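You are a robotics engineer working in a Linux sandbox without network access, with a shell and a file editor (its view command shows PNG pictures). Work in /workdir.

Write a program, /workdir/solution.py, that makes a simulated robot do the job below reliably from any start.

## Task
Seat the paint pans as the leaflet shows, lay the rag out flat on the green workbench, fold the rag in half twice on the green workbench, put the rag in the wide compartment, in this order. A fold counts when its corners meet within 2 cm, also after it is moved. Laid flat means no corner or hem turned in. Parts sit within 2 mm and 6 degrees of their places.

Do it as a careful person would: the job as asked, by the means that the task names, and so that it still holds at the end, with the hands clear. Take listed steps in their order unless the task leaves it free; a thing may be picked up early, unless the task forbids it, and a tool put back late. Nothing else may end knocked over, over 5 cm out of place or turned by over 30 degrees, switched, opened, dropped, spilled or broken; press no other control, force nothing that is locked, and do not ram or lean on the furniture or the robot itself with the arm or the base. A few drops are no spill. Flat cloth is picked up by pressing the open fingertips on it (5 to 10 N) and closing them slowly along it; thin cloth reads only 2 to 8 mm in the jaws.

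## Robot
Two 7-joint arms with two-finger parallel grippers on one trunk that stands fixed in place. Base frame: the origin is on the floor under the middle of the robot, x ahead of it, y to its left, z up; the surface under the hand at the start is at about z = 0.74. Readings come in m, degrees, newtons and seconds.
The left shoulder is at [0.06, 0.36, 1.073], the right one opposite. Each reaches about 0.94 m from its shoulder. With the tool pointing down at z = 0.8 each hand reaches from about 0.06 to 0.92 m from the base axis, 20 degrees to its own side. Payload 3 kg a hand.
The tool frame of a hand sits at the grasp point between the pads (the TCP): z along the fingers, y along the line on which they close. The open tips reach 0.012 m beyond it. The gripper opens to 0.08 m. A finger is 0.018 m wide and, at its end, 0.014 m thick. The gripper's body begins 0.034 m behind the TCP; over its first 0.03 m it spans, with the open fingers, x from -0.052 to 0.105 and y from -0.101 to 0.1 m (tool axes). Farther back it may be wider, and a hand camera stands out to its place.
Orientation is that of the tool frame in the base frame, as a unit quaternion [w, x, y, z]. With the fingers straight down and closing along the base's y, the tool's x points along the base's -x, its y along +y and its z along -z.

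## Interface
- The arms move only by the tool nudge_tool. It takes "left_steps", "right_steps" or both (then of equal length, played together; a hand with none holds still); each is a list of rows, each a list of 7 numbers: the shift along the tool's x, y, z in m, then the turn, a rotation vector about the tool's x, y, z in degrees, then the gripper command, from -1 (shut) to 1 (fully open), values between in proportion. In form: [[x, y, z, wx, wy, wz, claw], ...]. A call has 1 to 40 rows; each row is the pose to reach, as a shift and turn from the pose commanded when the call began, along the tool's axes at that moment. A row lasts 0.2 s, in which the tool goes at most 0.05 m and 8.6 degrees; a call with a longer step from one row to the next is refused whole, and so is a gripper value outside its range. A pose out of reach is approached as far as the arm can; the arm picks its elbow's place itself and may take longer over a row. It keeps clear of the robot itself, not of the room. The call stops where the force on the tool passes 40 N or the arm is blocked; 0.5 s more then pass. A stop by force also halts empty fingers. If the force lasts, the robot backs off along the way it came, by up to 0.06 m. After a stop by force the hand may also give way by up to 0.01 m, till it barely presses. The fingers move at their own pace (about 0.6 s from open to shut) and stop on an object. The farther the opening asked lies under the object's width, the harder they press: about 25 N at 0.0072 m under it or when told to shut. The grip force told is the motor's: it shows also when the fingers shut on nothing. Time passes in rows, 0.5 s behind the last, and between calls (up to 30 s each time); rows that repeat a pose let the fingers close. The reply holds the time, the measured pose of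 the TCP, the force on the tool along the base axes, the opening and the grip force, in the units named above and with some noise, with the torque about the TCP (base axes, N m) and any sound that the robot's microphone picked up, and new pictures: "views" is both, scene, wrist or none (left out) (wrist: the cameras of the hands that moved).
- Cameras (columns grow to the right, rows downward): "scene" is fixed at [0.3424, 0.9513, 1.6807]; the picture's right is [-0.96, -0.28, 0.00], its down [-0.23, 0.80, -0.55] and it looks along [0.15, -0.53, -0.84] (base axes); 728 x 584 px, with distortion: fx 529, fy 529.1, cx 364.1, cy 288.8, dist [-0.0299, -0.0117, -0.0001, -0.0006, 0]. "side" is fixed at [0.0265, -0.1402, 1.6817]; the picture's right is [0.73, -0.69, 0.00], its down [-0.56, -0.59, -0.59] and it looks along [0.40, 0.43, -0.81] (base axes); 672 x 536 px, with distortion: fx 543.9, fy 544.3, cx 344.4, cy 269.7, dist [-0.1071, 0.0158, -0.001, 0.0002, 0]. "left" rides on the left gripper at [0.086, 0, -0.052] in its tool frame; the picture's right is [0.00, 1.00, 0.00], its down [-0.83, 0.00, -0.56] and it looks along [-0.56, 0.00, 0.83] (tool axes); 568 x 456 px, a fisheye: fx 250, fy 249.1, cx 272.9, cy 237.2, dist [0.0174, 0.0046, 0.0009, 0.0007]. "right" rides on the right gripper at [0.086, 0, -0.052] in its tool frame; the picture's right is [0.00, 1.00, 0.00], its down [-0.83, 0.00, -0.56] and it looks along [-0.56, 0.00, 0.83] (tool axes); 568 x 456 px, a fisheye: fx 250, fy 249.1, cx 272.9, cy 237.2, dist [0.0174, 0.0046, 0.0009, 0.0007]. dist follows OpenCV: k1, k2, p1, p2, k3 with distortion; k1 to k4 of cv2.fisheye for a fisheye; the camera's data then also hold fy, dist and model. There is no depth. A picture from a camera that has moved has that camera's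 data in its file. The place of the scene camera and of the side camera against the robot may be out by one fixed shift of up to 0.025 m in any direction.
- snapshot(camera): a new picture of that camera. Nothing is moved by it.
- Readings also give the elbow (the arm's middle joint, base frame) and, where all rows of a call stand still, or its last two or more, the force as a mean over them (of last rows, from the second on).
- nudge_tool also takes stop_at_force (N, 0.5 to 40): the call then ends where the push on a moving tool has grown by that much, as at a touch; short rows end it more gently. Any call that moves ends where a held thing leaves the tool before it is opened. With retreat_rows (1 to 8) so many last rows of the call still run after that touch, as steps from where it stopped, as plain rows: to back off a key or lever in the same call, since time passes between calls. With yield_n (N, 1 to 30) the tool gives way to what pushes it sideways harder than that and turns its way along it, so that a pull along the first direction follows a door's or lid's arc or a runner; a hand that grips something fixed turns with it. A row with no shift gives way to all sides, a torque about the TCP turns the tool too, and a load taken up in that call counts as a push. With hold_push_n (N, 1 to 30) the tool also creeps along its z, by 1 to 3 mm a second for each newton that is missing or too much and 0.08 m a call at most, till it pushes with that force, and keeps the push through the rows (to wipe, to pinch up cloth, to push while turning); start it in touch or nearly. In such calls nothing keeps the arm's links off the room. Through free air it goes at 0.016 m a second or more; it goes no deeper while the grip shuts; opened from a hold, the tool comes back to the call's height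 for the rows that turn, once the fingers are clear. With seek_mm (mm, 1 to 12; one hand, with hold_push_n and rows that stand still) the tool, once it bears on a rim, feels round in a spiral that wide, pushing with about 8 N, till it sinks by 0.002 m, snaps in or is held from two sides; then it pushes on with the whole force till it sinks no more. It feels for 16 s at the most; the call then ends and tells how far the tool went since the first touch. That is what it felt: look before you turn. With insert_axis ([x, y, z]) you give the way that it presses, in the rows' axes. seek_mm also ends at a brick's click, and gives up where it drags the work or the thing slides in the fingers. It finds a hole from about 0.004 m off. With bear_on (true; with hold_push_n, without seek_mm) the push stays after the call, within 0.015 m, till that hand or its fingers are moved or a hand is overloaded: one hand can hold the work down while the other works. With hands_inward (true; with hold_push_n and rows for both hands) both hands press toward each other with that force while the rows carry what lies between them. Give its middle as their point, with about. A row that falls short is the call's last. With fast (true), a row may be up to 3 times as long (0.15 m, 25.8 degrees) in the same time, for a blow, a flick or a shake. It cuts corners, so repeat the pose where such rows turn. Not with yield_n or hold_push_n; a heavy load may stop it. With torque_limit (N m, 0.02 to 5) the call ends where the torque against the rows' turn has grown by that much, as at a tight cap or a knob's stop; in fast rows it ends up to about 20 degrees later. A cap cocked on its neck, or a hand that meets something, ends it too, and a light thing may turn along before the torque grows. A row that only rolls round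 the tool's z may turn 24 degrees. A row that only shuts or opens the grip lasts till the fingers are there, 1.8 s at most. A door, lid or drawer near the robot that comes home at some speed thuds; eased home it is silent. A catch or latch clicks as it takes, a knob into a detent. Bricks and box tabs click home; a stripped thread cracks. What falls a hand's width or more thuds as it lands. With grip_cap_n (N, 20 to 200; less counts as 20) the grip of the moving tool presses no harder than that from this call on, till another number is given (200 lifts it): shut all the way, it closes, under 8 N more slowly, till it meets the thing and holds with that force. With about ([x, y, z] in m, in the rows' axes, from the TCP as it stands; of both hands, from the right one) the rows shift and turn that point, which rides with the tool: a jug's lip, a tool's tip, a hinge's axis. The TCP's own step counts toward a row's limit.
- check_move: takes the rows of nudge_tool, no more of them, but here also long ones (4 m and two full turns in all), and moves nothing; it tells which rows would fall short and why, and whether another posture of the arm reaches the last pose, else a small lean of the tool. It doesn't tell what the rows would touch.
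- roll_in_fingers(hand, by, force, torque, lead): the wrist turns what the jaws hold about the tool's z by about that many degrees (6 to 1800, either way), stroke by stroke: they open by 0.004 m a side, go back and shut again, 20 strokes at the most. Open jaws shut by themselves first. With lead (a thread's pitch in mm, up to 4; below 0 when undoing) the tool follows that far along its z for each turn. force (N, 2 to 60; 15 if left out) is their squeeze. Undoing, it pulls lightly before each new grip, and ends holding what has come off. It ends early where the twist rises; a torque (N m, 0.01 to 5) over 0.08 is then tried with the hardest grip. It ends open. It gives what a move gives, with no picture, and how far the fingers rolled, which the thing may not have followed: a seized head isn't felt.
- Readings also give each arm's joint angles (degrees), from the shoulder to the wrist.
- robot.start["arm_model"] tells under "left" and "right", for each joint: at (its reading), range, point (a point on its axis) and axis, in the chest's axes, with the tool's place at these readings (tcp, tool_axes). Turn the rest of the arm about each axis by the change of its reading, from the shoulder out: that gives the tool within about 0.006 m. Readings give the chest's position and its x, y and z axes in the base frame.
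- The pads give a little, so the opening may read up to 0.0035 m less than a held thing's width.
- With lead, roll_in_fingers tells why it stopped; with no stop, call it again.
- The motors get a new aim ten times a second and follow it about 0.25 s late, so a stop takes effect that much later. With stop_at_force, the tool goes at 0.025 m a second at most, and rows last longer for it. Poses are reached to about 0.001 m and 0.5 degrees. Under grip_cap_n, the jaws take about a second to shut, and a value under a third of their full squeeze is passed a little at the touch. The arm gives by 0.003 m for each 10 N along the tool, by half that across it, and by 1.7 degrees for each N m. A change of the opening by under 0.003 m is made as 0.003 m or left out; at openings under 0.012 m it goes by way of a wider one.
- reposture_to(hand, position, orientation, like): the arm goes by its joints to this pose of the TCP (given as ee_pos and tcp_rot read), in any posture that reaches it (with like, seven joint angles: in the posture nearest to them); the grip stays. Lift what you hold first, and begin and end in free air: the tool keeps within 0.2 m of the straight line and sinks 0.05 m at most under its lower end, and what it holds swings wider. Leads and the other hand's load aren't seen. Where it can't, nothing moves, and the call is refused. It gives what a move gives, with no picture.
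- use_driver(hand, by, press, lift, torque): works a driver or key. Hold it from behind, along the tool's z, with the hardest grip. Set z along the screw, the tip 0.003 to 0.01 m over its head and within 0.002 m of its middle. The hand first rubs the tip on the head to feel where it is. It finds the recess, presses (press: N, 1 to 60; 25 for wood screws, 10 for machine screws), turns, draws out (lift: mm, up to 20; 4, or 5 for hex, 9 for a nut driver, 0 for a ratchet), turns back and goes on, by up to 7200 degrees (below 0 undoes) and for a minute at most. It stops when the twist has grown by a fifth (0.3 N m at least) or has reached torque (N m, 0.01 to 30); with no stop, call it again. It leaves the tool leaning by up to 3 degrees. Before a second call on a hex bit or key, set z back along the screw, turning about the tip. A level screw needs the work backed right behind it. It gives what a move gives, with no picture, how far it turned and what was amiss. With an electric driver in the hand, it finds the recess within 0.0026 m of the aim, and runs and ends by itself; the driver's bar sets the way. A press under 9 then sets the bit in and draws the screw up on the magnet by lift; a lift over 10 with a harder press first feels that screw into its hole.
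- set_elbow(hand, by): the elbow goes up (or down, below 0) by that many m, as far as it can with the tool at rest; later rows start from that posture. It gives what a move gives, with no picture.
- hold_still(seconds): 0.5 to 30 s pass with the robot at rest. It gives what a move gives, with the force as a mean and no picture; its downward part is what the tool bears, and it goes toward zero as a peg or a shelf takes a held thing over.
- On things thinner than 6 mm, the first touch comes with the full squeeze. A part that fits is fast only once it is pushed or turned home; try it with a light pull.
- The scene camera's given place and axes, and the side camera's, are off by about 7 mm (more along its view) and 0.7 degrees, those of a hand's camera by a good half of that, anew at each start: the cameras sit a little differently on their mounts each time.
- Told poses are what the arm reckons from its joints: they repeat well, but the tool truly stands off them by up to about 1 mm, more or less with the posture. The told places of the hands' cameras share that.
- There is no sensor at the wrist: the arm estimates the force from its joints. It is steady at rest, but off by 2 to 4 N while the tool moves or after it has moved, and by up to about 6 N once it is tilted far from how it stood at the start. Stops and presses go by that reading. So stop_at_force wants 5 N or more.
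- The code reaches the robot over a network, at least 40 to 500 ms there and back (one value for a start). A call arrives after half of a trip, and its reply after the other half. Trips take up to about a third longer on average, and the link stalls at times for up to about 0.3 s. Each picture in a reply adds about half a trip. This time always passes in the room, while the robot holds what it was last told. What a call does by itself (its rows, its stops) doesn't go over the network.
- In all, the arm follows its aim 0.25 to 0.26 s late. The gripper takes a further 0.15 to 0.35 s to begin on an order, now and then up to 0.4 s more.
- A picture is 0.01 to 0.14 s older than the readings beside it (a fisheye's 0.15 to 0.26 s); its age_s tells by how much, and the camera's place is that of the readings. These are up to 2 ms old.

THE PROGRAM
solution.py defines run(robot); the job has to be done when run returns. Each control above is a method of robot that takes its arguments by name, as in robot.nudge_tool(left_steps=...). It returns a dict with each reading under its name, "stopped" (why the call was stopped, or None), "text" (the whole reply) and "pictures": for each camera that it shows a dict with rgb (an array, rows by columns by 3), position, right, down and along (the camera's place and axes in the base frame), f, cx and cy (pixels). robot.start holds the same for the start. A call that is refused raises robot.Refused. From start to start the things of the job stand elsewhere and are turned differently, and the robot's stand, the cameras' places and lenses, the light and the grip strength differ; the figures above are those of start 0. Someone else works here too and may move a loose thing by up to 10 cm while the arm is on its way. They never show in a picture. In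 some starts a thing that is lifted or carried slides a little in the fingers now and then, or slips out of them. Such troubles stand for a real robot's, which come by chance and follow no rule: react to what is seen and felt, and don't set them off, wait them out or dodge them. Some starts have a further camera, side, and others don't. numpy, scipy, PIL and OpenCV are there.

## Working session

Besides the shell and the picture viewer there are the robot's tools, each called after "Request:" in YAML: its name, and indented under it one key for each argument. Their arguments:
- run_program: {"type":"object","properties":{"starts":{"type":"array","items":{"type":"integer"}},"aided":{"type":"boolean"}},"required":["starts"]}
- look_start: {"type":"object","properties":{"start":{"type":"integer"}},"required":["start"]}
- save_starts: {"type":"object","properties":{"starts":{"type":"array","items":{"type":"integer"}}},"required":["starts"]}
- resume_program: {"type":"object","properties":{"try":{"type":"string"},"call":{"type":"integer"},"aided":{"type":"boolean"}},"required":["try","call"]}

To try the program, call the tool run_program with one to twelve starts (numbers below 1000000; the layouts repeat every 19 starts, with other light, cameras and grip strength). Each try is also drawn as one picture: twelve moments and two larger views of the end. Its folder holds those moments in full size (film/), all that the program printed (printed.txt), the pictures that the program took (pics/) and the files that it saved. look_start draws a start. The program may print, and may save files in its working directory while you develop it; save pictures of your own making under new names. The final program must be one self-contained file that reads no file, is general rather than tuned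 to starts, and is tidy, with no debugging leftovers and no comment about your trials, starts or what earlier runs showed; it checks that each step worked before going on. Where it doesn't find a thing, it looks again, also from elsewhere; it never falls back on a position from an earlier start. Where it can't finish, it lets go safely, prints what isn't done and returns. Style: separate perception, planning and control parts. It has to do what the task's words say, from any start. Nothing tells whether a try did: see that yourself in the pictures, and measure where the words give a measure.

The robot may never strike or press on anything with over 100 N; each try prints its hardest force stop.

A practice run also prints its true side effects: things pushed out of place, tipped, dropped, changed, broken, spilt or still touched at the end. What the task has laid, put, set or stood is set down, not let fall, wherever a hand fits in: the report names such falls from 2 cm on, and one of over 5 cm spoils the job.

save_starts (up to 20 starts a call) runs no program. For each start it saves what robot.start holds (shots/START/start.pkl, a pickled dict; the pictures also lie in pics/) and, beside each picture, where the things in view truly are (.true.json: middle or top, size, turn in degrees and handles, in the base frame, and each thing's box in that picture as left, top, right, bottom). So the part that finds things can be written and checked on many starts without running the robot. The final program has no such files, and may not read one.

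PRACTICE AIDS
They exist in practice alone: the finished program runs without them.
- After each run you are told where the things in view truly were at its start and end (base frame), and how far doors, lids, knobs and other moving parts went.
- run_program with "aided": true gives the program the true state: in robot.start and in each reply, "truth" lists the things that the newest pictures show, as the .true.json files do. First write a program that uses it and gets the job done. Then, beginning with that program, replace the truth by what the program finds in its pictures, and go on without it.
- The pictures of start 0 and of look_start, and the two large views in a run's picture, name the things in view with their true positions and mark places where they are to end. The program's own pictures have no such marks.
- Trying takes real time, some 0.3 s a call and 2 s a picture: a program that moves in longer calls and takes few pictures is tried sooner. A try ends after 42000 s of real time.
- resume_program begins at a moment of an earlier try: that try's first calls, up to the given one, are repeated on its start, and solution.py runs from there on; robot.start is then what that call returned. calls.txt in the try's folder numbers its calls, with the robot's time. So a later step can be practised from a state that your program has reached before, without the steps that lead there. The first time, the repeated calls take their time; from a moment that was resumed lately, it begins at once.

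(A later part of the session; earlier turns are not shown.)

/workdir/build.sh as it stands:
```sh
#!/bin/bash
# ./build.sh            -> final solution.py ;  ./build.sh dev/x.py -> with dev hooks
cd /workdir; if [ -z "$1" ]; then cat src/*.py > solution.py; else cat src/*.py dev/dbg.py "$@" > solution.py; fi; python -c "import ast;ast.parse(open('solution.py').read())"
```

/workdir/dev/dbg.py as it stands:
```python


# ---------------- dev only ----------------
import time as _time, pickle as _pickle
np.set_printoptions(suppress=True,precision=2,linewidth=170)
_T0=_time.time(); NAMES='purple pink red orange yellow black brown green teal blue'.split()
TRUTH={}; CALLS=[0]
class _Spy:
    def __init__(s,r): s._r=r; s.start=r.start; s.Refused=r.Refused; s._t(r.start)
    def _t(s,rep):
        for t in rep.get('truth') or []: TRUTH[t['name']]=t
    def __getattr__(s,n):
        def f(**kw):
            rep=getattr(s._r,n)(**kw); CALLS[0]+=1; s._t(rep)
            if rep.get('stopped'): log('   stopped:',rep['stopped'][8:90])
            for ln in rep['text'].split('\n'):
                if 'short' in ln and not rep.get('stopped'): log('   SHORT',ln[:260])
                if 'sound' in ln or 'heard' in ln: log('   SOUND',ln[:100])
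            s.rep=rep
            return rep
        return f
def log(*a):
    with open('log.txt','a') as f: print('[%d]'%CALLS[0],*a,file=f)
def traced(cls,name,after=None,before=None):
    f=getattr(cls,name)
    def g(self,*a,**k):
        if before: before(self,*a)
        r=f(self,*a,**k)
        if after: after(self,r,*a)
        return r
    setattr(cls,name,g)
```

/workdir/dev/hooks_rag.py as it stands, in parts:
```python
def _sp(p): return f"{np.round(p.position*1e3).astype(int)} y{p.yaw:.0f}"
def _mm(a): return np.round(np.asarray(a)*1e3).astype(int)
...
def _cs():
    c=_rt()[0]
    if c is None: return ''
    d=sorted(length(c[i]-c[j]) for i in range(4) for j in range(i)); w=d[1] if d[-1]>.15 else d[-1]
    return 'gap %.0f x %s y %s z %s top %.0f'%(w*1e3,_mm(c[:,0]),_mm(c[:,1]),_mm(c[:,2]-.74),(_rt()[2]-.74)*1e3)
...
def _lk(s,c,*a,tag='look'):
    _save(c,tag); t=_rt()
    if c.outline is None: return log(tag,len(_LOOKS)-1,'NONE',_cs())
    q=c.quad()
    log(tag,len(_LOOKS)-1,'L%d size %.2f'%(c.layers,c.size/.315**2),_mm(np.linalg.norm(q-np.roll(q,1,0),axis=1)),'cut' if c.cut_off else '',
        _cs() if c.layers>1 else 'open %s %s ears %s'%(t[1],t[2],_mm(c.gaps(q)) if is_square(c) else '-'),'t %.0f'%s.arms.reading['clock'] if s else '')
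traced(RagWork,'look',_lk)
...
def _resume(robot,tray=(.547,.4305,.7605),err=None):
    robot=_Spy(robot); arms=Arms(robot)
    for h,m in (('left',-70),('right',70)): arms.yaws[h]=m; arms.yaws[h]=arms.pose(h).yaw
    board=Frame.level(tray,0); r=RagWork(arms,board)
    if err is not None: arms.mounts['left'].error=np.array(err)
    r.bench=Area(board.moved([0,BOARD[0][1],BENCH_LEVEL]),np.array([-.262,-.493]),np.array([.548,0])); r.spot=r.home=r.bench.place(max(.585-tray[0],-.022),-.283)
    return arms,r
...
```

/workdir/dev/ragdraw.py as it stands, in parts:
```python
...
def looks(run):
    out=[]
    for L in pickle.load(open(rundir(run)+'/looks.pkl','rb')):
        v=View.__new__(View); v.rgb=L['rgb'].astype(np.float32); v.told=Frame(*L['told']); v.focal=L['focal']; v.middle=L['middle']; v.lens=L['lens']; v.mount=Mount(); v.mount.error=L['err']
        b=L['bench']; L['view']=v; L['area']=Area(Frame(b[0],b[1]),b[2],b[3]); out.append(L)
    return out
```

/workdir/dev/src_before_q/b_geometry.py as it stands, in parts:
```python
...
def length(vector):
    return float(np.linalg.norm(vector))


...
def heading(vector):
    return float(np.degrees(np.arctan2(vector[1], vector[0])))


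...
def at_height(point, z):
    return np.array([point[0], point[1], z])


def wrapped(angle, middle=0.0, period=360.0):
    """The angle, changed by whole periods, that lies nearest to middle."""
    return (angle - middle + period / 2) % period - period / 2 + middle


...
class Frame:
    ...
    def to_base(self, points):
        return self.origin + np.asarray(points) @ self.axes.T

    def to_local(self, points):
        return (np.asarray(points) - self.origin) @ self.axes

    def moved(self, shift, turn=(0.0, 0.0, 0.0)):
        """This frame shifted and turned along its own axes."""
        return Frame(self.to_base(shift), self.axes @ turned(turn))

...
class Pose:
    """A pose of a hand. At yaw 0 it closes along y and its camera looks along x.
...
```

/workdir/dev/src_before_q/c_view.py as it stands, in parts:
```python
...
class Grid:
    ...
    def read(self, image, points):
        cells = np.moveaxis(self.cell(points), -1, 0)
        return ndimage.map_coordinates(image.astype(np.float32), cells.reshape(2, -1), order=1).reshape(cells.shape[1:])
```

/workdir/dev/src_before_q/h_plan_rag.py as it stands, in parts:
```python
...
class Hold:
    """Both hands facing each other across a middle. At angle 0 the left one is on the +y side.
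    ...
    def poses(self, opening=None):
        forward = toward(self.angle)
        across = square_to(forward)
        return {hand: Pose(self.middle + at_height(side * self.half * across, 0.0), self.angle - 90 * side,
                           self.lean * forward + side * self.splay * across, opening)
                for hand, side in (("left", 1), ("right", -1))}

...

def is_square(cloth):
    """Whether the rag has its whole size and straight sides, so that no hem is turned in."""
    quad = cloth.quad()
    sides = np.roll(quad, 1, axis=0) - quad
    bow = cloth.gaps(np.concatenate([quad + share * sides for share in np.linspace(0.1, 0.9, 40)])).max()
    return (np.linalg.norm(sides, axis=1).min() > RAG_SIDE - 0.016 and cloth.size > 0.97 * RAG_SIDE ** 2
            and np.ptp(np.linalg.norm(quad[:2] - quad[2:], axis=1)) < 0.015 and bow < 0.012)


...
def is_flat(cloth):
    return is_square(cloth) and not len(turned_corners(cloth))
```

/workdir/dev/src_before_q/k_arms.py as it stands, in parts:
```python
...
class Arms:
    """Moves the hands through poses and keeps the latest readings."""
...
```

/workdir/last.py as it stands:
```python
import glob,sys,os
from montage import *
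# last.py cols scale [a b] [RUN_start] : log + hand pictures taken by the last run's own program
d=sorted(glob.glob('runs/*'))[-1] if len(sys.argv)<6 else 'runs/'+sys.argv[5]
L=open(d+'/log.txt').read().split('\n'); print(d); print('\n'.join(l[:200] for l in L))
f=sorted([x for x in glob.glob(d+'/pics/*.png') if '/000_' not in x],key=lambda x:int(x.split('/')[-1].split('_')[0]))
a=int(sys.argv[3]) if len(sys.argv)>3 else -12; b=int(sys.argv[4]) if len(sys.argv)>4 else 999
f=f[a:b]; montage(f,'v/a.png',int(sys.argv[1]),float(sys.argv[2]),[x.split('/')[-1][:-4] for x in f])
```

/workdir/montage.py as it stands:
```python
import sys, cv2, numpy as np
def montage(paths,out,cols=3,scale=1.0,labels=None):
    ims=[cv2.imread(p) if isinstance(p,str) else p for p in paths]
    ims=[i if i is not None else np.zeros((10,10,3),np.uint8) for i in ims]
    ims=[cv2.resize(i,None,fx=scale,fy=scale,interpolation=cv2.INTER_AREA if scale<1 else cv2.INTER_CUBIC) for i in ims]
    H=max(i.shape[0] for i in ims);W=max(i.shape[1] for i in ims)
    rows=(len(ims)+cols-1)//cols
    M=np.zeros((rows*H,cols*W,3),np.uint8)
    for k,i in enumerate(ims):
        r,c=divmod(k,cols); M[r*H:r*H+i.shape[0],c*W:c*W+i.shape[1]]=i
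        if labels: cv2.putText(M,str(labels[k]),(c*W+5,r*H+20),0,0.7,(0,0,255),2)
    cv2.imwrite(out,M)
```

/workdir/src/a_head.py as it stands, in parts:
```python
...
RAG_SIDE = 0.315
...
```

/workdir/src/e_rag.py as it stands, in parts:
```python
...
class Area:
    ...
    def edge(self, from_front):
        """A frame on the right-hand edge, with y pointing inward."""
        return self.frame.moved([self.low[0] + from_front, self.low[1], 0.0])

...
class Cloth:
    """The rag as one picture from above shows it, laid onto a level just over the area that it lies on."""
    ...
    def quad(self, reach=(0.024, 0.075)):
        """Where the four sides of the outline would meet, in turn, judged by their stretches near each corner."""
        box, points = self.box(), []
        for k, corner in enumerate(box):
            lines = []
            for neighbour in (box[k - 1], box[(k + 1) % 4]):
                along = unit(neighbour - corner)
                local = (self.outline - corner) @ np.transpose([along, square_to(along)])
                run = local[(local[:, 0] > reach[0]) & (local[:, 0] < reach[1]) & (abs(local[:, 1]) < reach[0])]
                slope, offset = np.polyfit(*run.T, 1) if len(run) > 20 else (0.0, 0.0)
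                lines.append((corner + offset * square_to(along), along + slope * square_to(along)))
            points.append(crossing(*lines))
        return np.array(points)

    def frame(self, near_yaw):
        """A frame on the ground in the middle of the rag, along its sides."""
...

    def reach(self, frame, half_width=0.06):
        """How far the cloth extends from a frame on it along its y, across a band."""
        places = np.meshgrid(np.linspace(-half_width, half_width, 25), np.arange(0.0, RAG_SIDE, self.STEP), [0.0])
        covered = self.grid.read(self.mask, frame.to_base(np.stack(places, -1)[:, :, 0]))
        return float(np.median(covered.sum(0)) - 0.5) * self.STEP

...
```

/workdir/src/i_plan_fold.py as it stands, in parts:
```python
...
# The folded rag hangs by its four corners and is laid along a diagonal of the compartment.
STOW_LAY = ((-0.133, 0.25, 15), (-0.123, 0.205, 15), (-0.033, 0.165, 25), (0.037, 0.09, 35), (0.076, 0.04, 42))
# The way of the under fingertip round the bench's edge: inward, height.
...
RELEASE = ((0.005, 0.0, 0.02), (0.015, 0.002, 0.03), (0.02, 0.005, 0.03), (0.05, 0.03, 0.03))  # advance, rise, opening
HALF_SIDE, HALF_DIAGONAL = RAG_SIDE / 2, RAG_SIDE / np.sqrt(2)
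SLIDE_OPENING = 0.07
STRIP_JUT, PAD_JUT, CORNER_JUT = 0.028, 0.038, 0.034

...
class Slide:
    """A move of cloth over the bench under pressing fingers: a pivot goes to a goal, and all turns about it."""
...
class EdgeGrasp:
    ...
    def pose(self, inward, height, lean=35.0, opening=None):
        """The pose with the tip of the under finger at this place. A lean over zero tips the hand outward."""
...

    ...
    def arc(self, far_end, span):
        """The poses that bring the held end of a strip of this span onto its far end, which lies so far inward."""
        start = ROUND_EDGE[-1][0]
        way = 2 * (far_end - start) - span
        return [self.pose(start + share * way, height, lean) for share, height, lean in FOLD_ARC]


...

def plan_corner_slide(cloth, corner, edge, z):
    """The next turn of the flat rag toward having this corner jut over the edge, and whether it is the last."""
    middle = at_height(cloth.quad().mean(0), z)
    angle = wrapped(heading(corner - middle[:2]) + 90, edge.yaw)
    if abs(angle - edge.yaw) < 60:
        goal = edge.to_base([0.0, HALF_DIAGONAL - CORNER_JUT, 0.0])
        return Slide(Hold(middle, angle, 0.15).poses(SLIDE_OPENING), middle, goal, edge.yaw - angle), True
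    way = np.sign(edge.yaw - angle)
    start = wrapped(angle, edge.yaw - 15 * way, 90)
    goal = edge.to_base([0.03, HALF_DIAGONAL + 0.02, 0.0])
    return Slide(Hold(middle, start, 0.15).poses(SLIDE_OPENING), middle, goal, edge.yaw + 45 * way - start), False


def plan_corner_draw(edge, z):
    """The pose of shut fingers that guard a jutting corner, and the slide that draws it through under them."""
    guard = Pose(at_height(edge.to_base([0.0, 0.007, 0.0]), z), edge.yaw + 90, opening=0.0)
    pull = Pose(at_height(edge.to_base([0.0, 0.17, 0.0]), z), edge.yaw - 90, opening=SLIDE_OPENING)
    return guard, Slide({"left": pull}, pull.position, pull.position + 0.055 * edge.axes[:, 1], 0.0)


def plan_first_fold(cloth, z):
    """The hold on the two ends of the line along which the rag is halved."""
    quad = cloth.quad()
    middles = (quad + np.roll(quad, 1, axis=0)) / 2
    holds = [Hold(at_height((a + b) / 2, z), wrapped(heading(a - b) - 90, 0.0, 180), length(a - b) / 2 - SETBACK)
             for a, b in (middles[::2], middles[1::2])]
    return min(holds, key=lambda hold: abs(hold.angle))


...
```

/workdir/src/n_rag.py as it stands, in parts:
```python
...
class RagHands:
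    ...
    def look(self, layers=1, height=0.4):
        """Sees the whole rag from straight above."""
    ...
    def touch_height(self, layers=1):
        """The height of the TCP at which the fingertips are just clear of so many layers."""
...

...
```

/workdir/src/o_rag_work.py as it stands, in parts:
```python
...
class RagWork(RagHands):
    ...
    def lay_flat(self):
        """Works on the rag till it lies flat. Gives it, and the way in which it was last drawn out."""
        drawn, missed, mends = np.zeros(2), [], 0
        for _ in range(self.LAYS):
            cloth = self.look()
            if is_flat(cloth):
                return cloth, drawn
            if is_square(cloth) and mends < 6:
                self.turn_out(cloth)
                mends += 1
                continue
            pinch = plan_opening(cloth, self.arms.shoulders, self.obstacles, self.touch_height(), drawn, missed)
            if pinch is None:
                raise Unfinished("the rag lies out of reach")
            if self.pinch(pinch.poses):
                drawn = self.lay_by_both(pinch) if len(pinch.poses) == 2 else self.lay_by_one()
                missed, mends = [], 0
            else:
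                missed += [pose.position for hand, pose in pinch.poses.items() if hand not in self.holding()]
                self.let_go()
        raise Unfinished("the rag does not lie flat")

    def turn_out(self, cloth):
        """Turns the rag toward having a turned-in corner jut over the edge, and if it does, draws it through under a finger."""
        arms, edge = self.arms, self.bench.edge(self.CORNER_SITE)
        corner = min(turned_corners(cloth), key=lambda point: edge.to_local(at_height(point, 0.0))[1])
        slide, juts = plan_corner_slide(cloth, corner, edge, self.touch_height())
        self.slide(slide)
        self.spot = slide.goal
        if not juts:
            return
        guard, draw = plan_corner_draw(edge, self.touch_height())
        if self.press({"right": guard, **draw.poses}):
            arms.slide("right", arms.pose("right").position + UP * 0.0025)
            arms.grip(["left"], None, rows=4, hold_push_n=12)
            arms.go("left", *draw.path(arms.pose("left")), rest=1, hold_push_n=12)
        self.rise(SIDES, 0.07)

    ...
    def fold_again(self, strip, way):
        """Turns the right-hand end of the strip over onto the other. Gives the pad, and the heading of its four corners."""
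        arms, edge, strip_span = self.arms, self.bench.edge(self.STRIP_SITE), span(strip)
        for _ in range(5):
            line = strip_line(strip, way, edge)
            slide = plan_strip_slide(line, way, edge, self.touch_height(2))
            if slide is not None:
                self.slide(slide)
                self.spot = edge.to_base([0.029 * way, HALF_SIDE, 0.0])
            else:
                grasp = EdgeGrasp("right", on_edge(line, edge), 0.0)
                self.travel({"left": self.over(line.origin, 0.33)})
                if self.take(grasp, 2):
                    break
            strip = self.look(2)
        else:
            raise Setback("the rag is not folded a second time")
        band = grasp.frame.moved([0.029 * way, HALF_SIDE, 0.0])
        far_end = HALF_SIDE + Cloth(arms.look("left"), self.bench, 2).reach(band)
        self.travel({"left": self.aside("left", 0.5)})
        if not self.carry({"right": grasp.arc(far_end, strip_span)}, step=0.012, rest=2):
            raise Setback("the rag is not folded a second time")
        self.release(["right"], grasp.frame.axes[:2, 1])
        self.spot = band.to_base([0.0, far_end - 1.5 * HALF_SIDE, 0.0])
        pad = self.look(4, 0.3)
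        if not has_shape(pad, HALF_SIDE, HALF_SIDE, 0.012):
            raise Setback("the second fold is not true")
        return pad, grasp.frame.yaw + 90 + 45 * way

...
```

Request:
resume_program:
  try: "027_start1"
  call: 100
  aided: true

```text
start 1: the program ran to its end; ended at 433 s after 57 calls; force stops 0; side effects: none; picture: runs/042_start1/film.png
truly, at the start (base frame, m): yellow paint pan middle [0.408, 0.63, 0.756], turned 1.0 degrees; orange paint pan middle [0.33, 0.54, 0.756], turned 36.0 degrees; red paint pan middle [0.408, 0.466, 0.756], turned 0.0 degrees; pink paint pan middle [0.315, 0.387, 0.755], turned 90.0 degrees; purple paint pan middle [0.321, 0.699, 0.756], turned -43.0 degrees; blue paint pan middle [0.408, 0.384, 0.756], turned 3.0 degrees; teal paint pan middle [0.408, 0.548, 0.756], turned -3.0 degrees; green paint pan middle [0.345, 0.466, 0.756], turned -1.0 degrees; brown paint pan middle [0.345, 0.63, 0.756], turned 0.0 degrees; black paint pan middle [0.377, 0.76, 0.756], turned 108.0 degrees; rag middle [0.515, 0.011, 0.767], its own corners [[0.563, 0.024, 0.741], [0.497, 0.104, 0.741], [0.566, 0.063, 0.797], [0.497, -0.11, 0.741]], 21% lying open; green workbench top [0.707, 0.518, 0.74], turned 90.0 degrees; wide compartment top [0.577, 0.641, 0.755], turned 90.0 degrees; paint board middle [0.515, 0.548, 0.75], turned -90.0 degrees; sketch box middle [0.577, 0.548, 0.761], turned -90.0 degrees
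truly, at the end (base frame, m): yellow paint pan middle [0.408, 0.63, 0.756], turned 1.0 degrees; orange paint pan middle [0.33, 0.54, 0.756], turned 36.0 degrees; red paint pan middle [0.408, 0.466, 0.756], turned 0.0 degrees; pink paint pan middle [0.315, 0.387, 0.755], turned 90.0 degrees; purple paint pan middle [0.321, 0.699, 0.756], turned -43.0 degrees; blue paint pan middle [0.408, 0.384, 0.756], turned 3.0 degrees; teal paint pan middle [0.408, 0.548, 0.756], turned -3.0 degrees; green paint pan middle [0.345, 0.466, 0.756], turned -1.0 degrees; brown paint pan middle [0.345, 0.63, 0.756], turned 0.0 degrees; black paint pan middle [0.377, 0.76, 0.756], turned 108.0 degrees; rag middle [0.548, 0.663, 0.764], its own corners [[0.483, 0.737, 0.759], [0.486, 0.752, 0.758], [0.484, 0.755, 0.756], [0.486, 0.731, 0.762]], 24% lying open; green workbench top [0.707, 0.518, 0.74], turned 90.0 degrees; wide compartment top [0.555, 0.664, 0.755], turned 90.0 degrees; sketch box middle [0.555, 0.571, 0.761], turned -90.0 degrees; paint leaflet middle [0.828, 0.502, 0.873], turned -92.0 degrees; paint board middle [0.515, 0.548, 0.75], turned -90.0 degrees
```

```bash
cd /workdir && python last.py 4 0.6 -8
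```

```text
runs/042_start1
[2] look 0 L1 size 1.01 [312 312 319 313]  open 1.0 0.748 ears [3 3 5 2] t 277
[2] == flat [-1.  0.]
[7]   pinch True l [628 146 759] y-90 w2.7 r [ 629 -123  759] y90 w2.7  c0@156 c1@156
[14] look 1 L2 size 0.51 [159 315 160 317]  gap 9 x [616 615 608 613] y [ 172 -141 -146  168] z [10  3  1  6] top 15 t 310
[14]   slide [567 173] [475  92] 0
[16] UNWIND right [7.0, -24.0, 0.0, 151.3, -0.1, 52.8, -22.8]
[25] look 2 L2 size 0.46 [158 283 158 282] cut gap 10 x [524 523 516 521] y [  91 -221 -223   88] z [10 -1 -8  7] top 14 t 336
[30]   take True right [ 476 -195] yaw 0.0 w 2.7
[32]   arc far 89 span 316 gap 6 x [526 522 516 523] y [  86 -221 -222   83] z [10 23 21  7] top 25
[37] look 3 L4 size 0.25 [160 159 160 158]  gap 16 x [527 521 516 524] y [87 99 98 84] z [6 5 7 4] top 18 t 368
[38]   slide [447  17] [ 410 -122] -136
[45] look 4 L4 size 0.24 [158 134 133 159] cut gap 17 x [404 416 419 404] y [-227 -231 -227 -223] z [ 1  0  6 -1] top 18 t 390
[50]   take True left [ 413 -195] yaw 0.7 w 6.5
[57] == stowed 5 L4 size 0.17 [156 129 130  99]  gap 25 x [483 486 484 486] y [737 752 755 731] z [19 18 16 22] top 48 
[57] == SETBACK the rag does not lie folded in the compartment
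```

View /workdir/v/a.png

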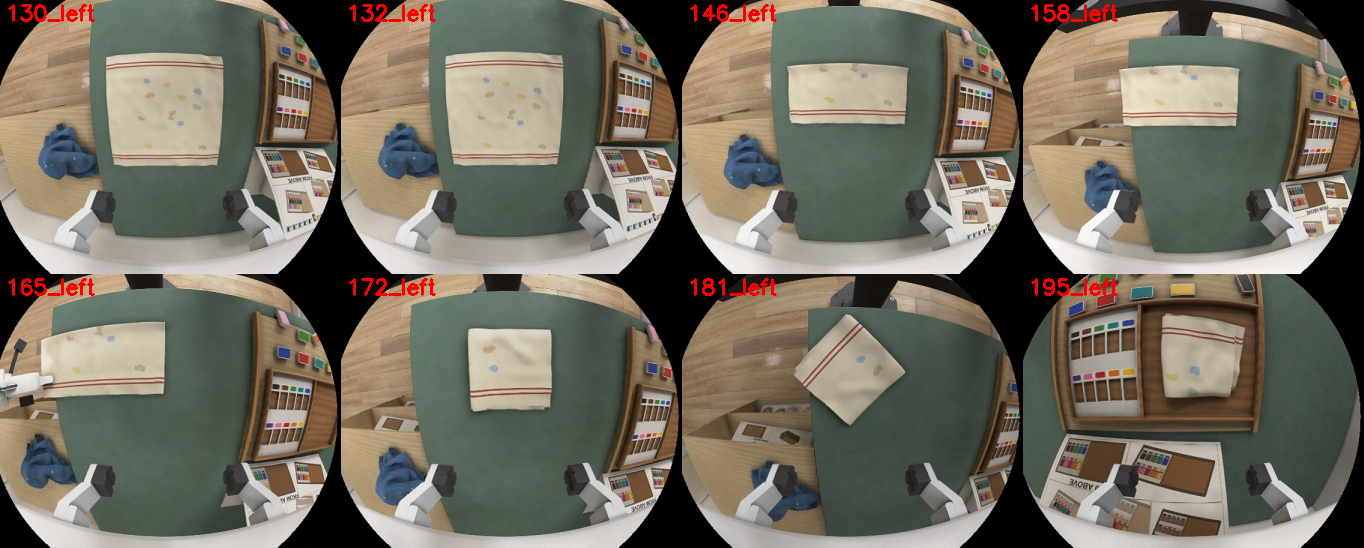

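```bash
cd /workdir && python - <<'E'
def sub(path,a,b):
    s=open(path).read(); assert s.count(a)==1,(path,a,s.count(a)); open(path,'w').write(s.replace(a,b))
sub('src/i_plan_fold.py','(0.037, 0.09, 35), (0.076, 0.04, 42))','(0.037, 0.09, 30), (0.074, 0.046, 30))')
sub('src/i_plan_fold.py','way = 2 * (far_end - start) - span','way = 2 * (far_end - start) - span - RELEASE_CREEP')
sub('src/i_plan_fold.py','HALF_SIDE, HALF_DIAGONAL =','RELEASE_CREEP = 0.006\nHALF_SIDE, HALF_DIAGONAL =')
sub('src/e_rag.py','def reach(self, frame, half_width=0.06):','def reach(self, frame):')
sub('src/e_rag.py','np.linspace(-half_width, half_width, 25)','np.linspace(-0.035, 0.035, 25)')
sub('src/o_rag_work.py','band = grasp.frame.moved([0.029 * way, HALF_SIDE, 0.0])','band = grasp.frame.moved([0.0, HALF_SIDE, 0.0])')
sub('src/o_rag_work.py','band.to_base([0.0, far_end','band.to_base([0.029 * way, far_end')
E
cat > dev/t2.py <<'E'
_sl=Arms.go
def _go(s,hand,*p,**k):
    if k.get('hold_push_n')==12:
        s.look('right'); log('  guard',_sp(s.pose('right')),s.reading['right_ft_force'],_cs()); n=len(p)//2
        _sl(s,hand,*p[:n],**k); s.look('right'); log('  half',_cs()); r=_sl(s,hand,*p[n:],**k); s.look('right'); log('  drawn',_cs()); return r
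    return _sl(s,hand,*p,**k)
Arms.go=_go
def run(robot):
    arms,r=_resume(robot,(.497,.4805,.7605),[-0.00338,-0.00094,-0.00352,0.16073,0.54307,-0.32803])
    for k in range(4):
        c=r.look(); log(_cs())
        if is_flat(c) or not is_square(c): break
        r.turn_out(c)
E
./build.sh dev/hooks_rag.py dev/t2.py
```

```text
(no output)
```

Request:
resume_program:
  try: "036_start32"
  call: 85
  aided: true

```text
start 32: the program ran to its end; ended at 273 s after 22 calls; force stops 0; side effects: none; picture: runs/043_start32/film.png
truly, at the start (base frame, m): yellow paint pan middle [0.358, 0.68, 0.756], turned 1.0 degrees; orange paint pan middle [0.295, 0.598, 0.756], turned 3.0 degrees; red paint pan middle [0.358, 0.516, 0.756], turned 0.0 degrees; pink paint pan middle [0.295, 0.434, 0.756], turned 2.0 degrees; purple paint pan middle [0.293, 0.816, 0.756], turned 74.0 degrees; blue paint pan middle [0.358, 0.434, 0.756], turned 3.0 degrees; teal paint pan middle [0.365, 0.582, 0.756], turned 50.0 degrees; green paint pan middle [0.281, 0.516, 0.756], turned 76.0 degrees; brown paint pan middle [0.249, 0.643, 0.747], turned -179.0 degrees; black paint pan middle [0.358, 0.762, 0.756], turned -2.0 degrees; rag middle [0.483, 0.084, 0.768], its own corners [[0.53, 0.105, 0.743], [0.457, 0.174, 0.741], [0.527, 0.156, 0.792], [0.473, -0.025, 0.741]], 20% lying open; green workbench top [0.657, 0.568, 0.74], turned 90.0 degrees; wide compartment top [0.527, 0.692, 0.755], turned 90.0 degrees; blue t-shirt middle [0.715, -0.279, 0.735], its own corners (two of the hem, then the upper outer ends) [[0.72, -0.198, 0.702], [0.738, -0.274, 0.701], [0.617, -0.295, 0.701], [0.788, -0.218, 0.703]], the middle of its top edge [0.663, -0.37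, 0.702], 17% lying open
truly, at the end (base frame, m): yellow paint pan middle [0.358, 0.68, 0.756], turned 1.0 degrees; orange paint pan middle [0.295, 0.598, 0.756], turned 3.0 degrees; red paint pan middle [0.358, 0.516, 0.756], turned 0.0 degrees; pink paint pan middle [0.295, 0.434, 0.756], turned 2.0 degrees; purple paint pan middle [0.293, 0.816, 0.756], turned 74.0 degrees; blue paint pan middle [0.358, 0.434, 0.756], turned 3.0 degrees; teal paint pan middle [0.365, 0.582, 0.756], turned 50.0 degrees; green paint pan middle [0.281, 0.516, 0.756], turned 76.0 degrees; brown paint pan middle [0.249, 0.643, 0.747], turned -179.0 degrees; black paint pan middle [0.358, 0.762, 0.756], turned -2.0 degrees; rag middle [0.49, 0.081, 0.743], its own corners [[0.709, 0.096, 0.741], [0.488, 0.275, 0.741], [0.268, 0.088, 0.744], [0.492, -0.121, 0.741]], 83% lying open; green workbench top [0.657, 0.568, 0.74], turned 90.0 degrees; wide compartment top [0.527, 0.692, 0.755], turned 90.0 degrees; blue t-shirt middle [0.715, -0.279, 0.735], its own corners (two of the hem, then the upper outer ends) [[0.72, -0.198, 0.702], [0.738, -0.274, 0.701], [0.617, -0.295, 0.701], [0.788, -0.218, 0.703]], the middle of its top edge [0.663, -0.37, 0.702], 17% lying open
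```

```bash
cd /workdir && python last.py 4 0.6 -8
```

```text
runs/043_start32
[2] look 0 L1 size 0.99 [315 313 315 314]  open 0.99 0.749 ears [ 0  5 16  5] t 232
[2] gap 300 x [771 458 470 768] y [ 221  209 -105  -74] z [1 1 1 1] top 9
[2]   slide [621  58] [485  44] -48
[15]   guard [ 485 -138  754] y90 [-1.7, 0.8, 1.9] gap 302 x [712 487 270 490] y [  46  264   38 -159] z [  1   1   1 -12] top 8
[17]   half gap 305 x [711 487 269 491] y [  54  264   53 -157] z [ 1  1  1 -7] top 19
[19]   drawn gap 289 x [709 488 269 491] y [  94  274   86 -123] z [1 1 4 1] top 25
[22] look 1 L1 size 0.82 [294 353 357 334]  open 0.83 0.764 ears - t 272
[22] gap 289 x [709 488 268 492] y [  96  275   88 -121] z [1 1 4 1] top 24
```

View /workdir/v/a.png

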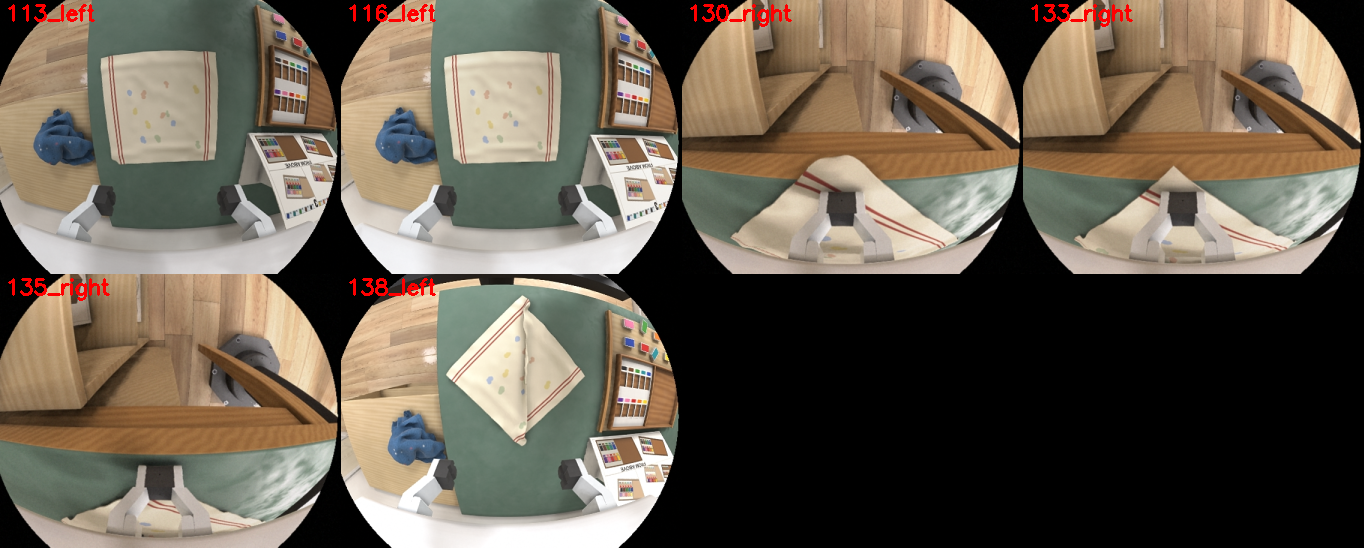

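```bash
cd /workdir && sed -i 's/pull = Pose(at_height(edge.to_base(\[0.0, 0.17, 0.0\]), z), edge.yaw - 90, opening=SLIDE_OPENING)/pull = Pose(at_height(edge.to_base([0.0, 2 * HALF_DIAGONAL - CORNER_JUT - 0.06, 0.0]), z), edge.yaw - 90, opening=0.045)/' src/i_plan_fold.py && python - <<'E'
s=open('/workdir/dev/t2.py').read().replace("arms,r=_resume(robot,(.497,.4805,.7605),[-0.00338,-0.00094,-0.00352,0.16073,0.54307,-0.32803])",
"arms,r=_resume(robot,(.497,.4805,.7605),[-0.00338,-0.00094,-0.00352,0.16073,0.54307,-0.32803]) if abs(robot.start['clock']-230)<5 else _resume(robot,err=[0.00126,0.00197,0.00478,-0.21003,0.71047,-0.46674])")
open('/workdir/dev/t2.py','w').write(s)
E
./build.sh dev/hooks_rag.py dev/t2.py; grep -E "^ *(85|126)\b" runs/036_start32/calls.txt runs/036_start21/calls.txt | cut -c1-120
```

```text
runs/036_start32/calls.txt:85 230.6 s snapshot
runs/036_start32/calls.txt:126 361.4 s nudge_tool
runs/036_start21/calls.txt:85 250.7 s nudge_tool
runs/036_start21/calls.txt:126 369.9 s snapshot
```

Request:
resume_program:
  try: "036_start32"
  call: 85
  aided: true

```text
start 32: the program ran to its end; ended at 270 s after 22 calls; force stops 0; side effects: none; picture: runs/044_start32/film.png
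truly, at the start (base frame, m): yellow paint pan middle [0.358, 0.68, 0.756], turned 1.0 degrees; orange paint pan middle [0.295, 0.598, 0.756], turned 3.0 degrees; red paint pan middle [0.358, 0.516, 0.756], turned 0.0 degrees; pink paint pan middle [0.295, 0.434, 0.756], turned 2.0 degrees; purple paint pan middle [0.293, 0.816, 0.756], turned 74.0 degrees; blue paint pan middle [0.358, 0.434, 0.756], turned 3.0 degrees; teal paint pan middle [0.365, 0.582, 0.756], turned 50.0 degrees; green paint pan middle [0.281, 0.516, 0.756], turned 76.0 degrees; brown paint pan middle [0.249, 0.643, 0.747], turned -179.0 degrees; black paint pan middle [0.358, 0.762, 0.756], turned -2.0 degrees; rag middle [0.483, 0.084, 0.768], its own corners [[0.53, 0.105, 0.743], [0.457, 0.174, 0.741], [0.527, 0.156, 0.792], [0.473, -0.025, 0.741]], 20% lying open; green workbench top [0.657, 0.568, 0.74], turned 90.0 degrees; wide compartment top [0.527, 0.692, 0.755], turned 90.0 degrees; blue t-shirt middle [0.715, -0.279, 0.735], its own corners (two of the hem, then the upper outer ends) [[0.72, -0.198, 0.702], [0.738, -0.274, 0.701], [0.617, -0.295, 0.701], [0.788, -0.218, 0.703]], the middle of its top edge [0.663, -0.37, 0.702], 17% lying open
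truly, at the end (base frame, m): yellow paint pan middle [0.358, 0.68, 0.756], turned 1.0 degrees; orange paint pan middle [0.295, 0.598, 0.756], turned 3.0 degrees; red paint pan middle [0.358, 0.516, 0.756], turned 0.0 degrees; pink paint pan middle [0.295, 0.434, 0.756], turned 2.0 degrees; purple paint pan middle [0.293, 0.816, 0.756], turned 74.0 degrees; blue paint pan middle [0.358, 0.434, 0.756], turned 3.0 degrees; teal paint pan middle [0.365, 0.582, 0.756], turned 50.0 degrees; green paint pan middle [0.281, 0.516, 0.756], turned 76.0 degrees; brown paint pan middle [0.249, 0.643, 0.747], turned -179.0 degrees; black paint pan middle [0.358, 0.762, 0.756], turned -2.0 degrees; rag middle [0.489, 0.095, 0.741], its own corners [[0.705, 0.094, 0.741], [0.488, 0.32, 0.741], [0.272, 0.091, 0.741], [0.488, -0.129, 0.741]], 99% lying open; green workbench top [0.657, 0.568, 0.74], turned 90.0 degrees; wide compartment top [0.527, 0.692, 0.755], turned 90.0 degrees; blue t-shirt middle [0.715, -0.279, 0.735], its own corners (two of the hem, then the upper outer ends) [[0.72, -0.198, 0.702], [0.738, -0.274, 0.701], [0.617, -0.295, 0.701], [0.788, -0.218, 0.703]], the middle of its top edge [0.663, -0.37, 0.702], 17% lying open
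```

Request:
resume_program:
  try: "036_start21"
  call: 126
  aided: true

```text
start 21: the program ran to its end; ended at 372 s after 2 calls; force stops 0; side effects: none; picture: runs/045_start21/film.png
truly, at the start (base frame, m): yellow paint pan middle [0.408, 0.63, 0.756], turned 1.0 degrees; orange paint pan middle [0.317, 0.537, 0.755], turned -81.0 degrees; red paint pan middle [0.415, 0.492, 0.756], turned 101.0 degrees; pink paint pan middle [0.312, 0.392, 0.754], turned -71.0 degrees; purple paint pan middle [0.308, 0.742, 0.753], turned -102.0 degrees; blue paint pan middle [0.408, 0.384, 0.756], turned 3.0 degrees; teal paint pan middle [0.408, 0.548, 0.756], turned -3.0 degrees; green paint pan middle [0.323, 0.456, 0.756], turned 42.0 degrees; brown paint pan middle [0.321, 0.612, 0.756], turned -33.0 degrees; black paint pan middle [0.408, 0.712, 0.756], turned -2.0 degrees; rag middle [0.469, 0.021, 0.766], its own corners [[0.504, 0.051, 0.754], [0.444, 0.113, 0.758], [0.506, 0.076, 0.799], [0.457, -0.073, 0.741]], 20% lying open; green workbench top [0.707, 0.518, 0.74], turned 90.0 degrees; wide compartment top [0.577, 0.641, 0.755], turned 90.0 degrees
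truly, at the end (base frame, m): yellow paint pan middle [0.408, 0.63, 0.756], turned 1.0 degrees; orange paint pan middle [0.317, 0.537, 0.755], turned -81.0 degrees; red paint pan middle [0.415, 0.492, 0.756], turned 101.0 degrees; pink paint pan middle [0.312, 0.392, 0.754], turned -71.0 degrees; purple paint pan middle [0.308, 0.742, 0.753], turned -102.0 degrees; blue paint pan middle [0.408, 0.384, 0.756], turned 3.0 degrees; teal paint pan middle [0.408, 0.548, 0.756], turned -3.0 degrees; green paint pan middle [0.323, 0.456, 0.756], turned 42.0 degrees; brown paint pan middle [0.321, 0.612, 0.756], turned -33.0 degrees; black paint pan middle [0.408, 0.712, 0.756], turned -2.0 degrees; rag middle [0.554, 0.01, 0.742], its own corners [[0.709, -0.149, 0.741], [0.682, 0.137, 0.753], [0.402, 0.17, 0.741], [0.396, -0.14, 0.745]], 97% lying open; green workbench top [0.707, 0.518, 0.74], turned 90.0 degrees; wide compartment top [0.577, 0.641, 0.755], turned 90.0 degrees; blue t-shirt middle [0.765, -0.329, 0.735], its own corners (two of the hem, then the upper outer ends) [[0.77, -0.248, 0.702], [0.788, -0.324, 0.701], [0.667, -0.345, 0.701], [0.838, -0.268, 0.703]], the middle of its top edge [0.712, -0.421, 0.702], 17% lying open
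```

```bash
cd /workdir && cat runs/044*/log.txt; python last.py 4 0.6 -12
```

```text
[2] look 0 L1 size 0.99 [315 313 315 314]  open 0.99 0.749 ears [ 1  5 16  5] t 232
[2] gap 300 x [771 458 470 768] y [ 221  209 -105  -74] z [1 1 1 1] top 9
[2]   slide [620  58] [485  44] -48
[15]   guard [ 485 -137  754] y90 [-2.4, 1.7, 1.6] gap 300 x [711 488 270 489] y [  47  265   39 -155] z [  1   1   1 -12] top 8
[17]   half gap 306 x [706 488 270 488] y [  58  287   57 -156] z [  1   1   1 -10] top 6
[19]   drawn gap 313 x [706 488 272 488] y [  92  321   90 -133] z [1 1 1 1] top 7
[22] look 1 L1 size 0.98 [314 309 317 313]  open 0.99 0.747 ears [4 5 4 0] t 270
[22] gap 311 x [705 488 272 488] y [  94  320   91 -129] z [1 1 1 1] top 7
runs/045_start21
[2] look 0 L1 size 0.98 [300 312 317 300]  open 0.97 0.753 ears - t 372
[2] gap 288 x [709 682 402 396] y [-149  137  170 -140] z [ 1 13  1  5] top 13
```

View /workdir/v/a.png

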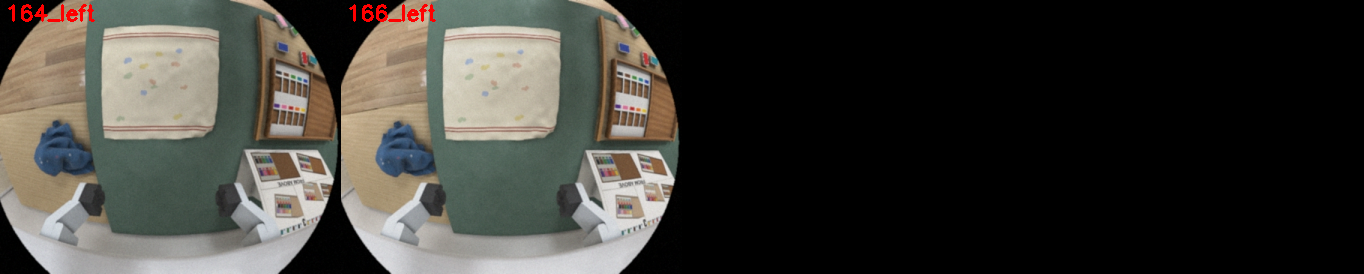

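```bash
cd /workdir && python - <<'E'
def sub(path,a,b):
    s=open(path).read(); assert s.count(a)==1,(path,a,s.count(a)); open(path,'w').write(s.replace(a,b))
s=open('src/h_plan_rag.py').read(); s=s[:s.index('def is_square(cloth)')]
s+='''def is_square(cloth, quad, margin):
    """Whether the rag has its whole size and, but for a margin at each corner, straight sides."""
    sides = np.roll(quad, 1, axis=0) - quad
    bow = cloth.gaps(np.concatenate([quad + share * sides for share in np.linspace(margin, 1 - margin, 40)])).max()
    return (np.linalg.norm(sides, axis=1).min() > RAG_SIDE - 0.016 and cloth.size > 0.96 * RAG_SIDE ** 2
            and np.ptp(np.linalg.norm(quad[:2] - quad[2:], axis=1)) < 0.015 and bow < 0.012)


def is_flat(cloth):
    """Whether the rag lies open with no hem or corner turned in."""
    quad = cloth.quad()
    return is_square(cloth, quad, 0.1) and cloth.gaps(quad).max() < 0.009


def turned_corners(cloth):
    """Of a rag that lies open but for small corners: where these belong, and by how much the outline falls short there."""
    for quad, margin in ((cloth.quad(), 0.1), (cloth.quad((0.05, 0.12)), 0.16)):
        gaps = cloth.gaps(quad)
        if is_square(cloth, quad, margin) and 0.009 <= gaps.max() < 0.027:
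            return [(point, gap) for point, gap in zip(quad, gaps) if gap >= 0.009]
    return []
'''
open('src/h_plan_rag.py','w').write(s)
sub('src/e_rag.py','(abs(local[:, 1]) < reach[0])]','(abs(local[:, 1]) < 0.024)]')
s=open('src/i_plan_fold.py').read(); a=s.index('def plan_corner_slide'); b=s.index('def plan_first_fold')
s=s[:a]+'''def plan_corner_slide(middle, corner, jut, edge, z):
    """The next turn of the open rag toward having this corner jut over the edge, and whether it is the last."""
    middle = at_height(middle, z)
    angle = wrapped(heading(corner - middle[:2]) + 90, edge.yaw)
    if abs(angle - edge.yaw) < 60:
        goal = edge.to_base([0.0, length(corner - middle[:2]) - jut, 0.0])
        return Slide(Hold(middle, angle, 0.145).poses(SLIDE_OPENING), middle, goal, edge.yaw - angle), True
    way = np.sign(edge.yaw - angle)
    start = wrapped(angle, edge.yaw - 15 * way, 90)
    goal = edge.to_base([0.03, HALF_DIAGONAL + 0.02, 0.0])
    return Slide(Hold(middle, start, 0.145).poses(SLIDE_OPENING), middle, goal, edge.yaw + 45 * way - start), False


def plan_corner_draw(jut, edge, z):
    """The pose of shut fingers that guard a jutting corner, and the slide that draws it through under them."""
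    guard = Pose(at_height(edge.to_base([0.0, 0.007, 0.0]), z), edge.yaw + 90, opening=0.0)
    pull = Pose(at_height(edge.to_base([0.0, 2 * HALF_DIAGONAL - jut - 0.065, 0.0]), z), edge.yaw - 90, opening=0.045)
    return guard, Slide({"left": pull}, pull.position, pull.position + (jut + 0.022) * edge.axes[:, 1], 0.0)


'''+s[b:]
s=s.replace('STRIP_JUT, PAD_JUT, CORNER_JUT = 0.028, 0.038, 0.034','STRIP_JUT, PAD_JUT = 0.028, 0.038')
open('src/i_plan_fold.py','w').write(s)
sub('src/o_rag_work.py','if is_square(cloth) and mends < 6:','if turned_corners(cloth) and mends < 6:')
sub('src/o_rag_work.py','''        corner = min(turned_corners(cloth), key=lambda point: edge.to_local(at_height(point, 0.0))[1])
        slide, juts = plan_corner_slide(cloth, corner, edge, self.touch_height())
''','''        corner, gap = min(turned_corners(cloth), key=lambda item: item[0] @ edge.axes[:2, 1])
        jut = max(0.034, 2 * gap + 0.004)
        slide, juts = plan_corner_slide(cloth.middle, corner, jut, edge, self.touch_height())
''')
sub('src/o_rag_work.py','plan_corner_draw(edge,','plan_corner_draw(jut, edge,')
sub('dev/hooks_rag.py',"_mm(c.gaps(q)) if is_square(c) else '-')","'FLAT %s'%_mm(c.gaps(q)) if is_flat(c) else _mm([g for p,g in turned_corners(c)]))")
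sub('dev/t2.py','if is_flat(c) or not is_square(c): break','if not turned_corners(c): break')
E
./build.sh dev/hooks_rag.py dev/t2.py; python - <<'E'
exec(open('/workdir/dev/lib.py').read()); exec(open('/workdir/dev/ragdraw.py').read())
for d in sorted(glob.glob('runs/036_*')+glob.glob('runs/028_*')):
    r=d[5:8]+':'+d.split('start')[1]; out=[]
    try: Ls=looks(r)
    except Exception: continue
    for i,l in enumerate(Ls):
        if l['truth'][1] and l['truth'][1]>.93:
            c=Cloth(l['view'],l['area']); T=l['truth'][0]; s=np.linalg.norm(T-np.roll(T,1,0),axis=1).min()
            out.append('%d:%.2f/%.0f/%s'%(i,l['truth'][1],s*1e3,'F' if is_flat(c) else ','.join('%.0f'%(g*1e3) for p,g in turned_corners(c)) or '-'))
    print(r,*out)
E
```

```text
028:0 3:0.99/302/F 4:0.96/282/- 5:0.96/293/- 6:0.99/307/- 7:0.97/304/- 9:0.98/299/F 10:1.00/292/17 11:1.00/296/17 12:1.00/297/17
028:12 4:0.95/285/- 5:0.99/306/F 7:0.95/301/- 8:0.99/304/F 9:0.98/310/F 10:0.95/303/- 12:0.96/303/-
028:14 4:1.00/309/F 6:0.99/275/- 7:0.99/304/F 8:0.98/301/F 9:0.99/308/F 10:0.99/301/F 11:0.98/307/- 12:1.00/311/F 13:0.95/293/-
028:16 3:0.98/297/F 4:0.99/301/F 5:0.99/301/F 6:0.98/301/- 7:0.97/290/- 8:1.00/309/F 9:1.00/311/F 10:0.96/299/- 11:1.00/308/F 12:0.98/297/- 13:1.00/304/F
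028:17 4:0.94/304/- 5:0.98/300/- 6:0.99/309/F 7:0.99/299/- 8:1.00/311/F 9:0.95/256/- 10:0.98/305/- 11:0.96/271/- 13:1.00/312/F
028:18 3:0.99/299/F 5:1.00/299/12 6:1.00/299/11 7:1.00/302/12 9:0.98/292/16 10:1.00/297/13 11:1.00/297/13 12:0.95/291/- 13:1.00/297/12
028:5 10:0.98/265/- 12:0.99/295/14 13:0.99/296/13
036:19 4:0.98/303/- 5:0.96/296/- 6:0.97/282/- 7:0.98/304/F
036:21 8:0.97/282/-
036:22 3:0.98/308/F
036:23 3:0.97/302/F
036:25 3:0.98/310/F
036:26
036:27 4:0.98/295/12,10 5:0.94/287/- 6:0.95/282/- 7:0.99/306/- 8:1.00/310/F
036:29 3:0.99/305/F 4:0.95/296/- 5:0.96/287/- 6:0.99/305/F 8:0.99/309/F
036:30 3:0.97/282/15 4:1.00/307/F
036:32 4:0.99/295/16 5:1.00/298/15 6:0.96/264/- 7:1.00/296/15,17 8:0.97/291/-
```

Request:
resume_program:
  try: "036_start21"
  call: 126
  aided: true

```text
start 21: the program ran to its end; ended at 372 s after 2 calls; force stops 0; side effects: none; picture: runs/046_start21/film.png
truly, at the start (base frame, m): yellow paint pan middle [0.408, 0.63, 0.756], turned 1.0 degrees; orange paint pan middle [0.317, 0.537, 0.755], turned -81.0 degrees; red paint pan middle [0.415, 0.492, 0.756], turned 101.0 degrees; pink paint pan middle [0.312, 0.392, 0.754], turned -71.0 degrees; purple paint pan middle [0.308, 0.742, 0.753], turned -102.0 degrees; blue paint pan middle [0.408, 0.384, 0.756], turned 3.0 degrees; teal paint pan middle [0.408, 0.548, 0.756], turned -3.0 degrees; green paint pan middle [0.323, 0.456, 0.756], turned 42.0 degrees; brown paint pan middle [0.321, 0.612, 0.756], turned -33.0 degrees; black paint pan middle [0.408, 0.712, 0.756], turned -2.0 degrees; rag middle [0.469, 0.021, 0.766], its own corners [[0.504, 0.051, 0.754], [0.444, 0.113, 0.758], [0.506, 0.076, 0.799], [0.457, -0.073, 0.741]], 20% lying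 open; green workbench top [0.707, 0.518, 0.74], turned 90.0 degrees; wide compartment top [0.577, 0.641, 0.755], turned 90.0 degrees
truly, at the end (base frame, m): yellow paint pan middle [0.408, 0.63, 0.756], turned 1.0 degrees; orange paint pan middle [0.317, 0.537, 0.755], turned -81.0 degrees; red paint pan middle [0.415, 0.492, 0.756], turned 101.0 degrees; pink paint pan middle [0.312, 0.392, 0.754], turned -71.0 degrees; purple paint pan middle [0.308, 0.742, 0.753], turned -102.0 degrees; blue paint pan middle [0.408, 0.384, 0.756], turned 3.0 degrees; teal paint pan middle [0.408, 0.548, 0.756], turned -3.0 degrees; green paint pan middle [0.323, 0.456, 0.756], turned 42.0 degrees; brown paint pan middle [0.321, 0.612, 0.756], turned -33.0 degrees; black paint pan middle [0.408, 0.712, 0.756], turned -2.0 degrees; rag middle [0.554, 0.01, 0.742], its own corners [[0.709, -0.149, 0.741], [0.682, 0.137, 0.753], [0.402, 0.17, 0.741], [0.396, -0.14, 0.745]], 97% lying open; green workbench top [0.707, 0.518, 0.74], turned 90.0 degrees; wide compartment top [0.577, 0.641, 0.755], turned 90.0 degrees; blue t-shirt middle [0.765, -0.329, 0.735], its own corners (two of the hem, then the upper outer ends) [[0.77, -0.248, 0.702], [0.788, -0.324, 0.701], [0.667, -0.345, 0.701], [0.838, -0.268, 0.703]], the middle of its top edge [0.712, -0.421, 0.702], 17% lying open
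```

```bash
cd /workdir && python last.py 4 0.6 -12
```

```text
runs/046_start21
[2] look 0 L1 size 0.98 [301 312 316 300]  open 0.97 0.753 ears [] t 372
[2] gap 288 x [709 682 402 396] y [-149  137  170 -140] z [ 1 13  1  5] top 13
```

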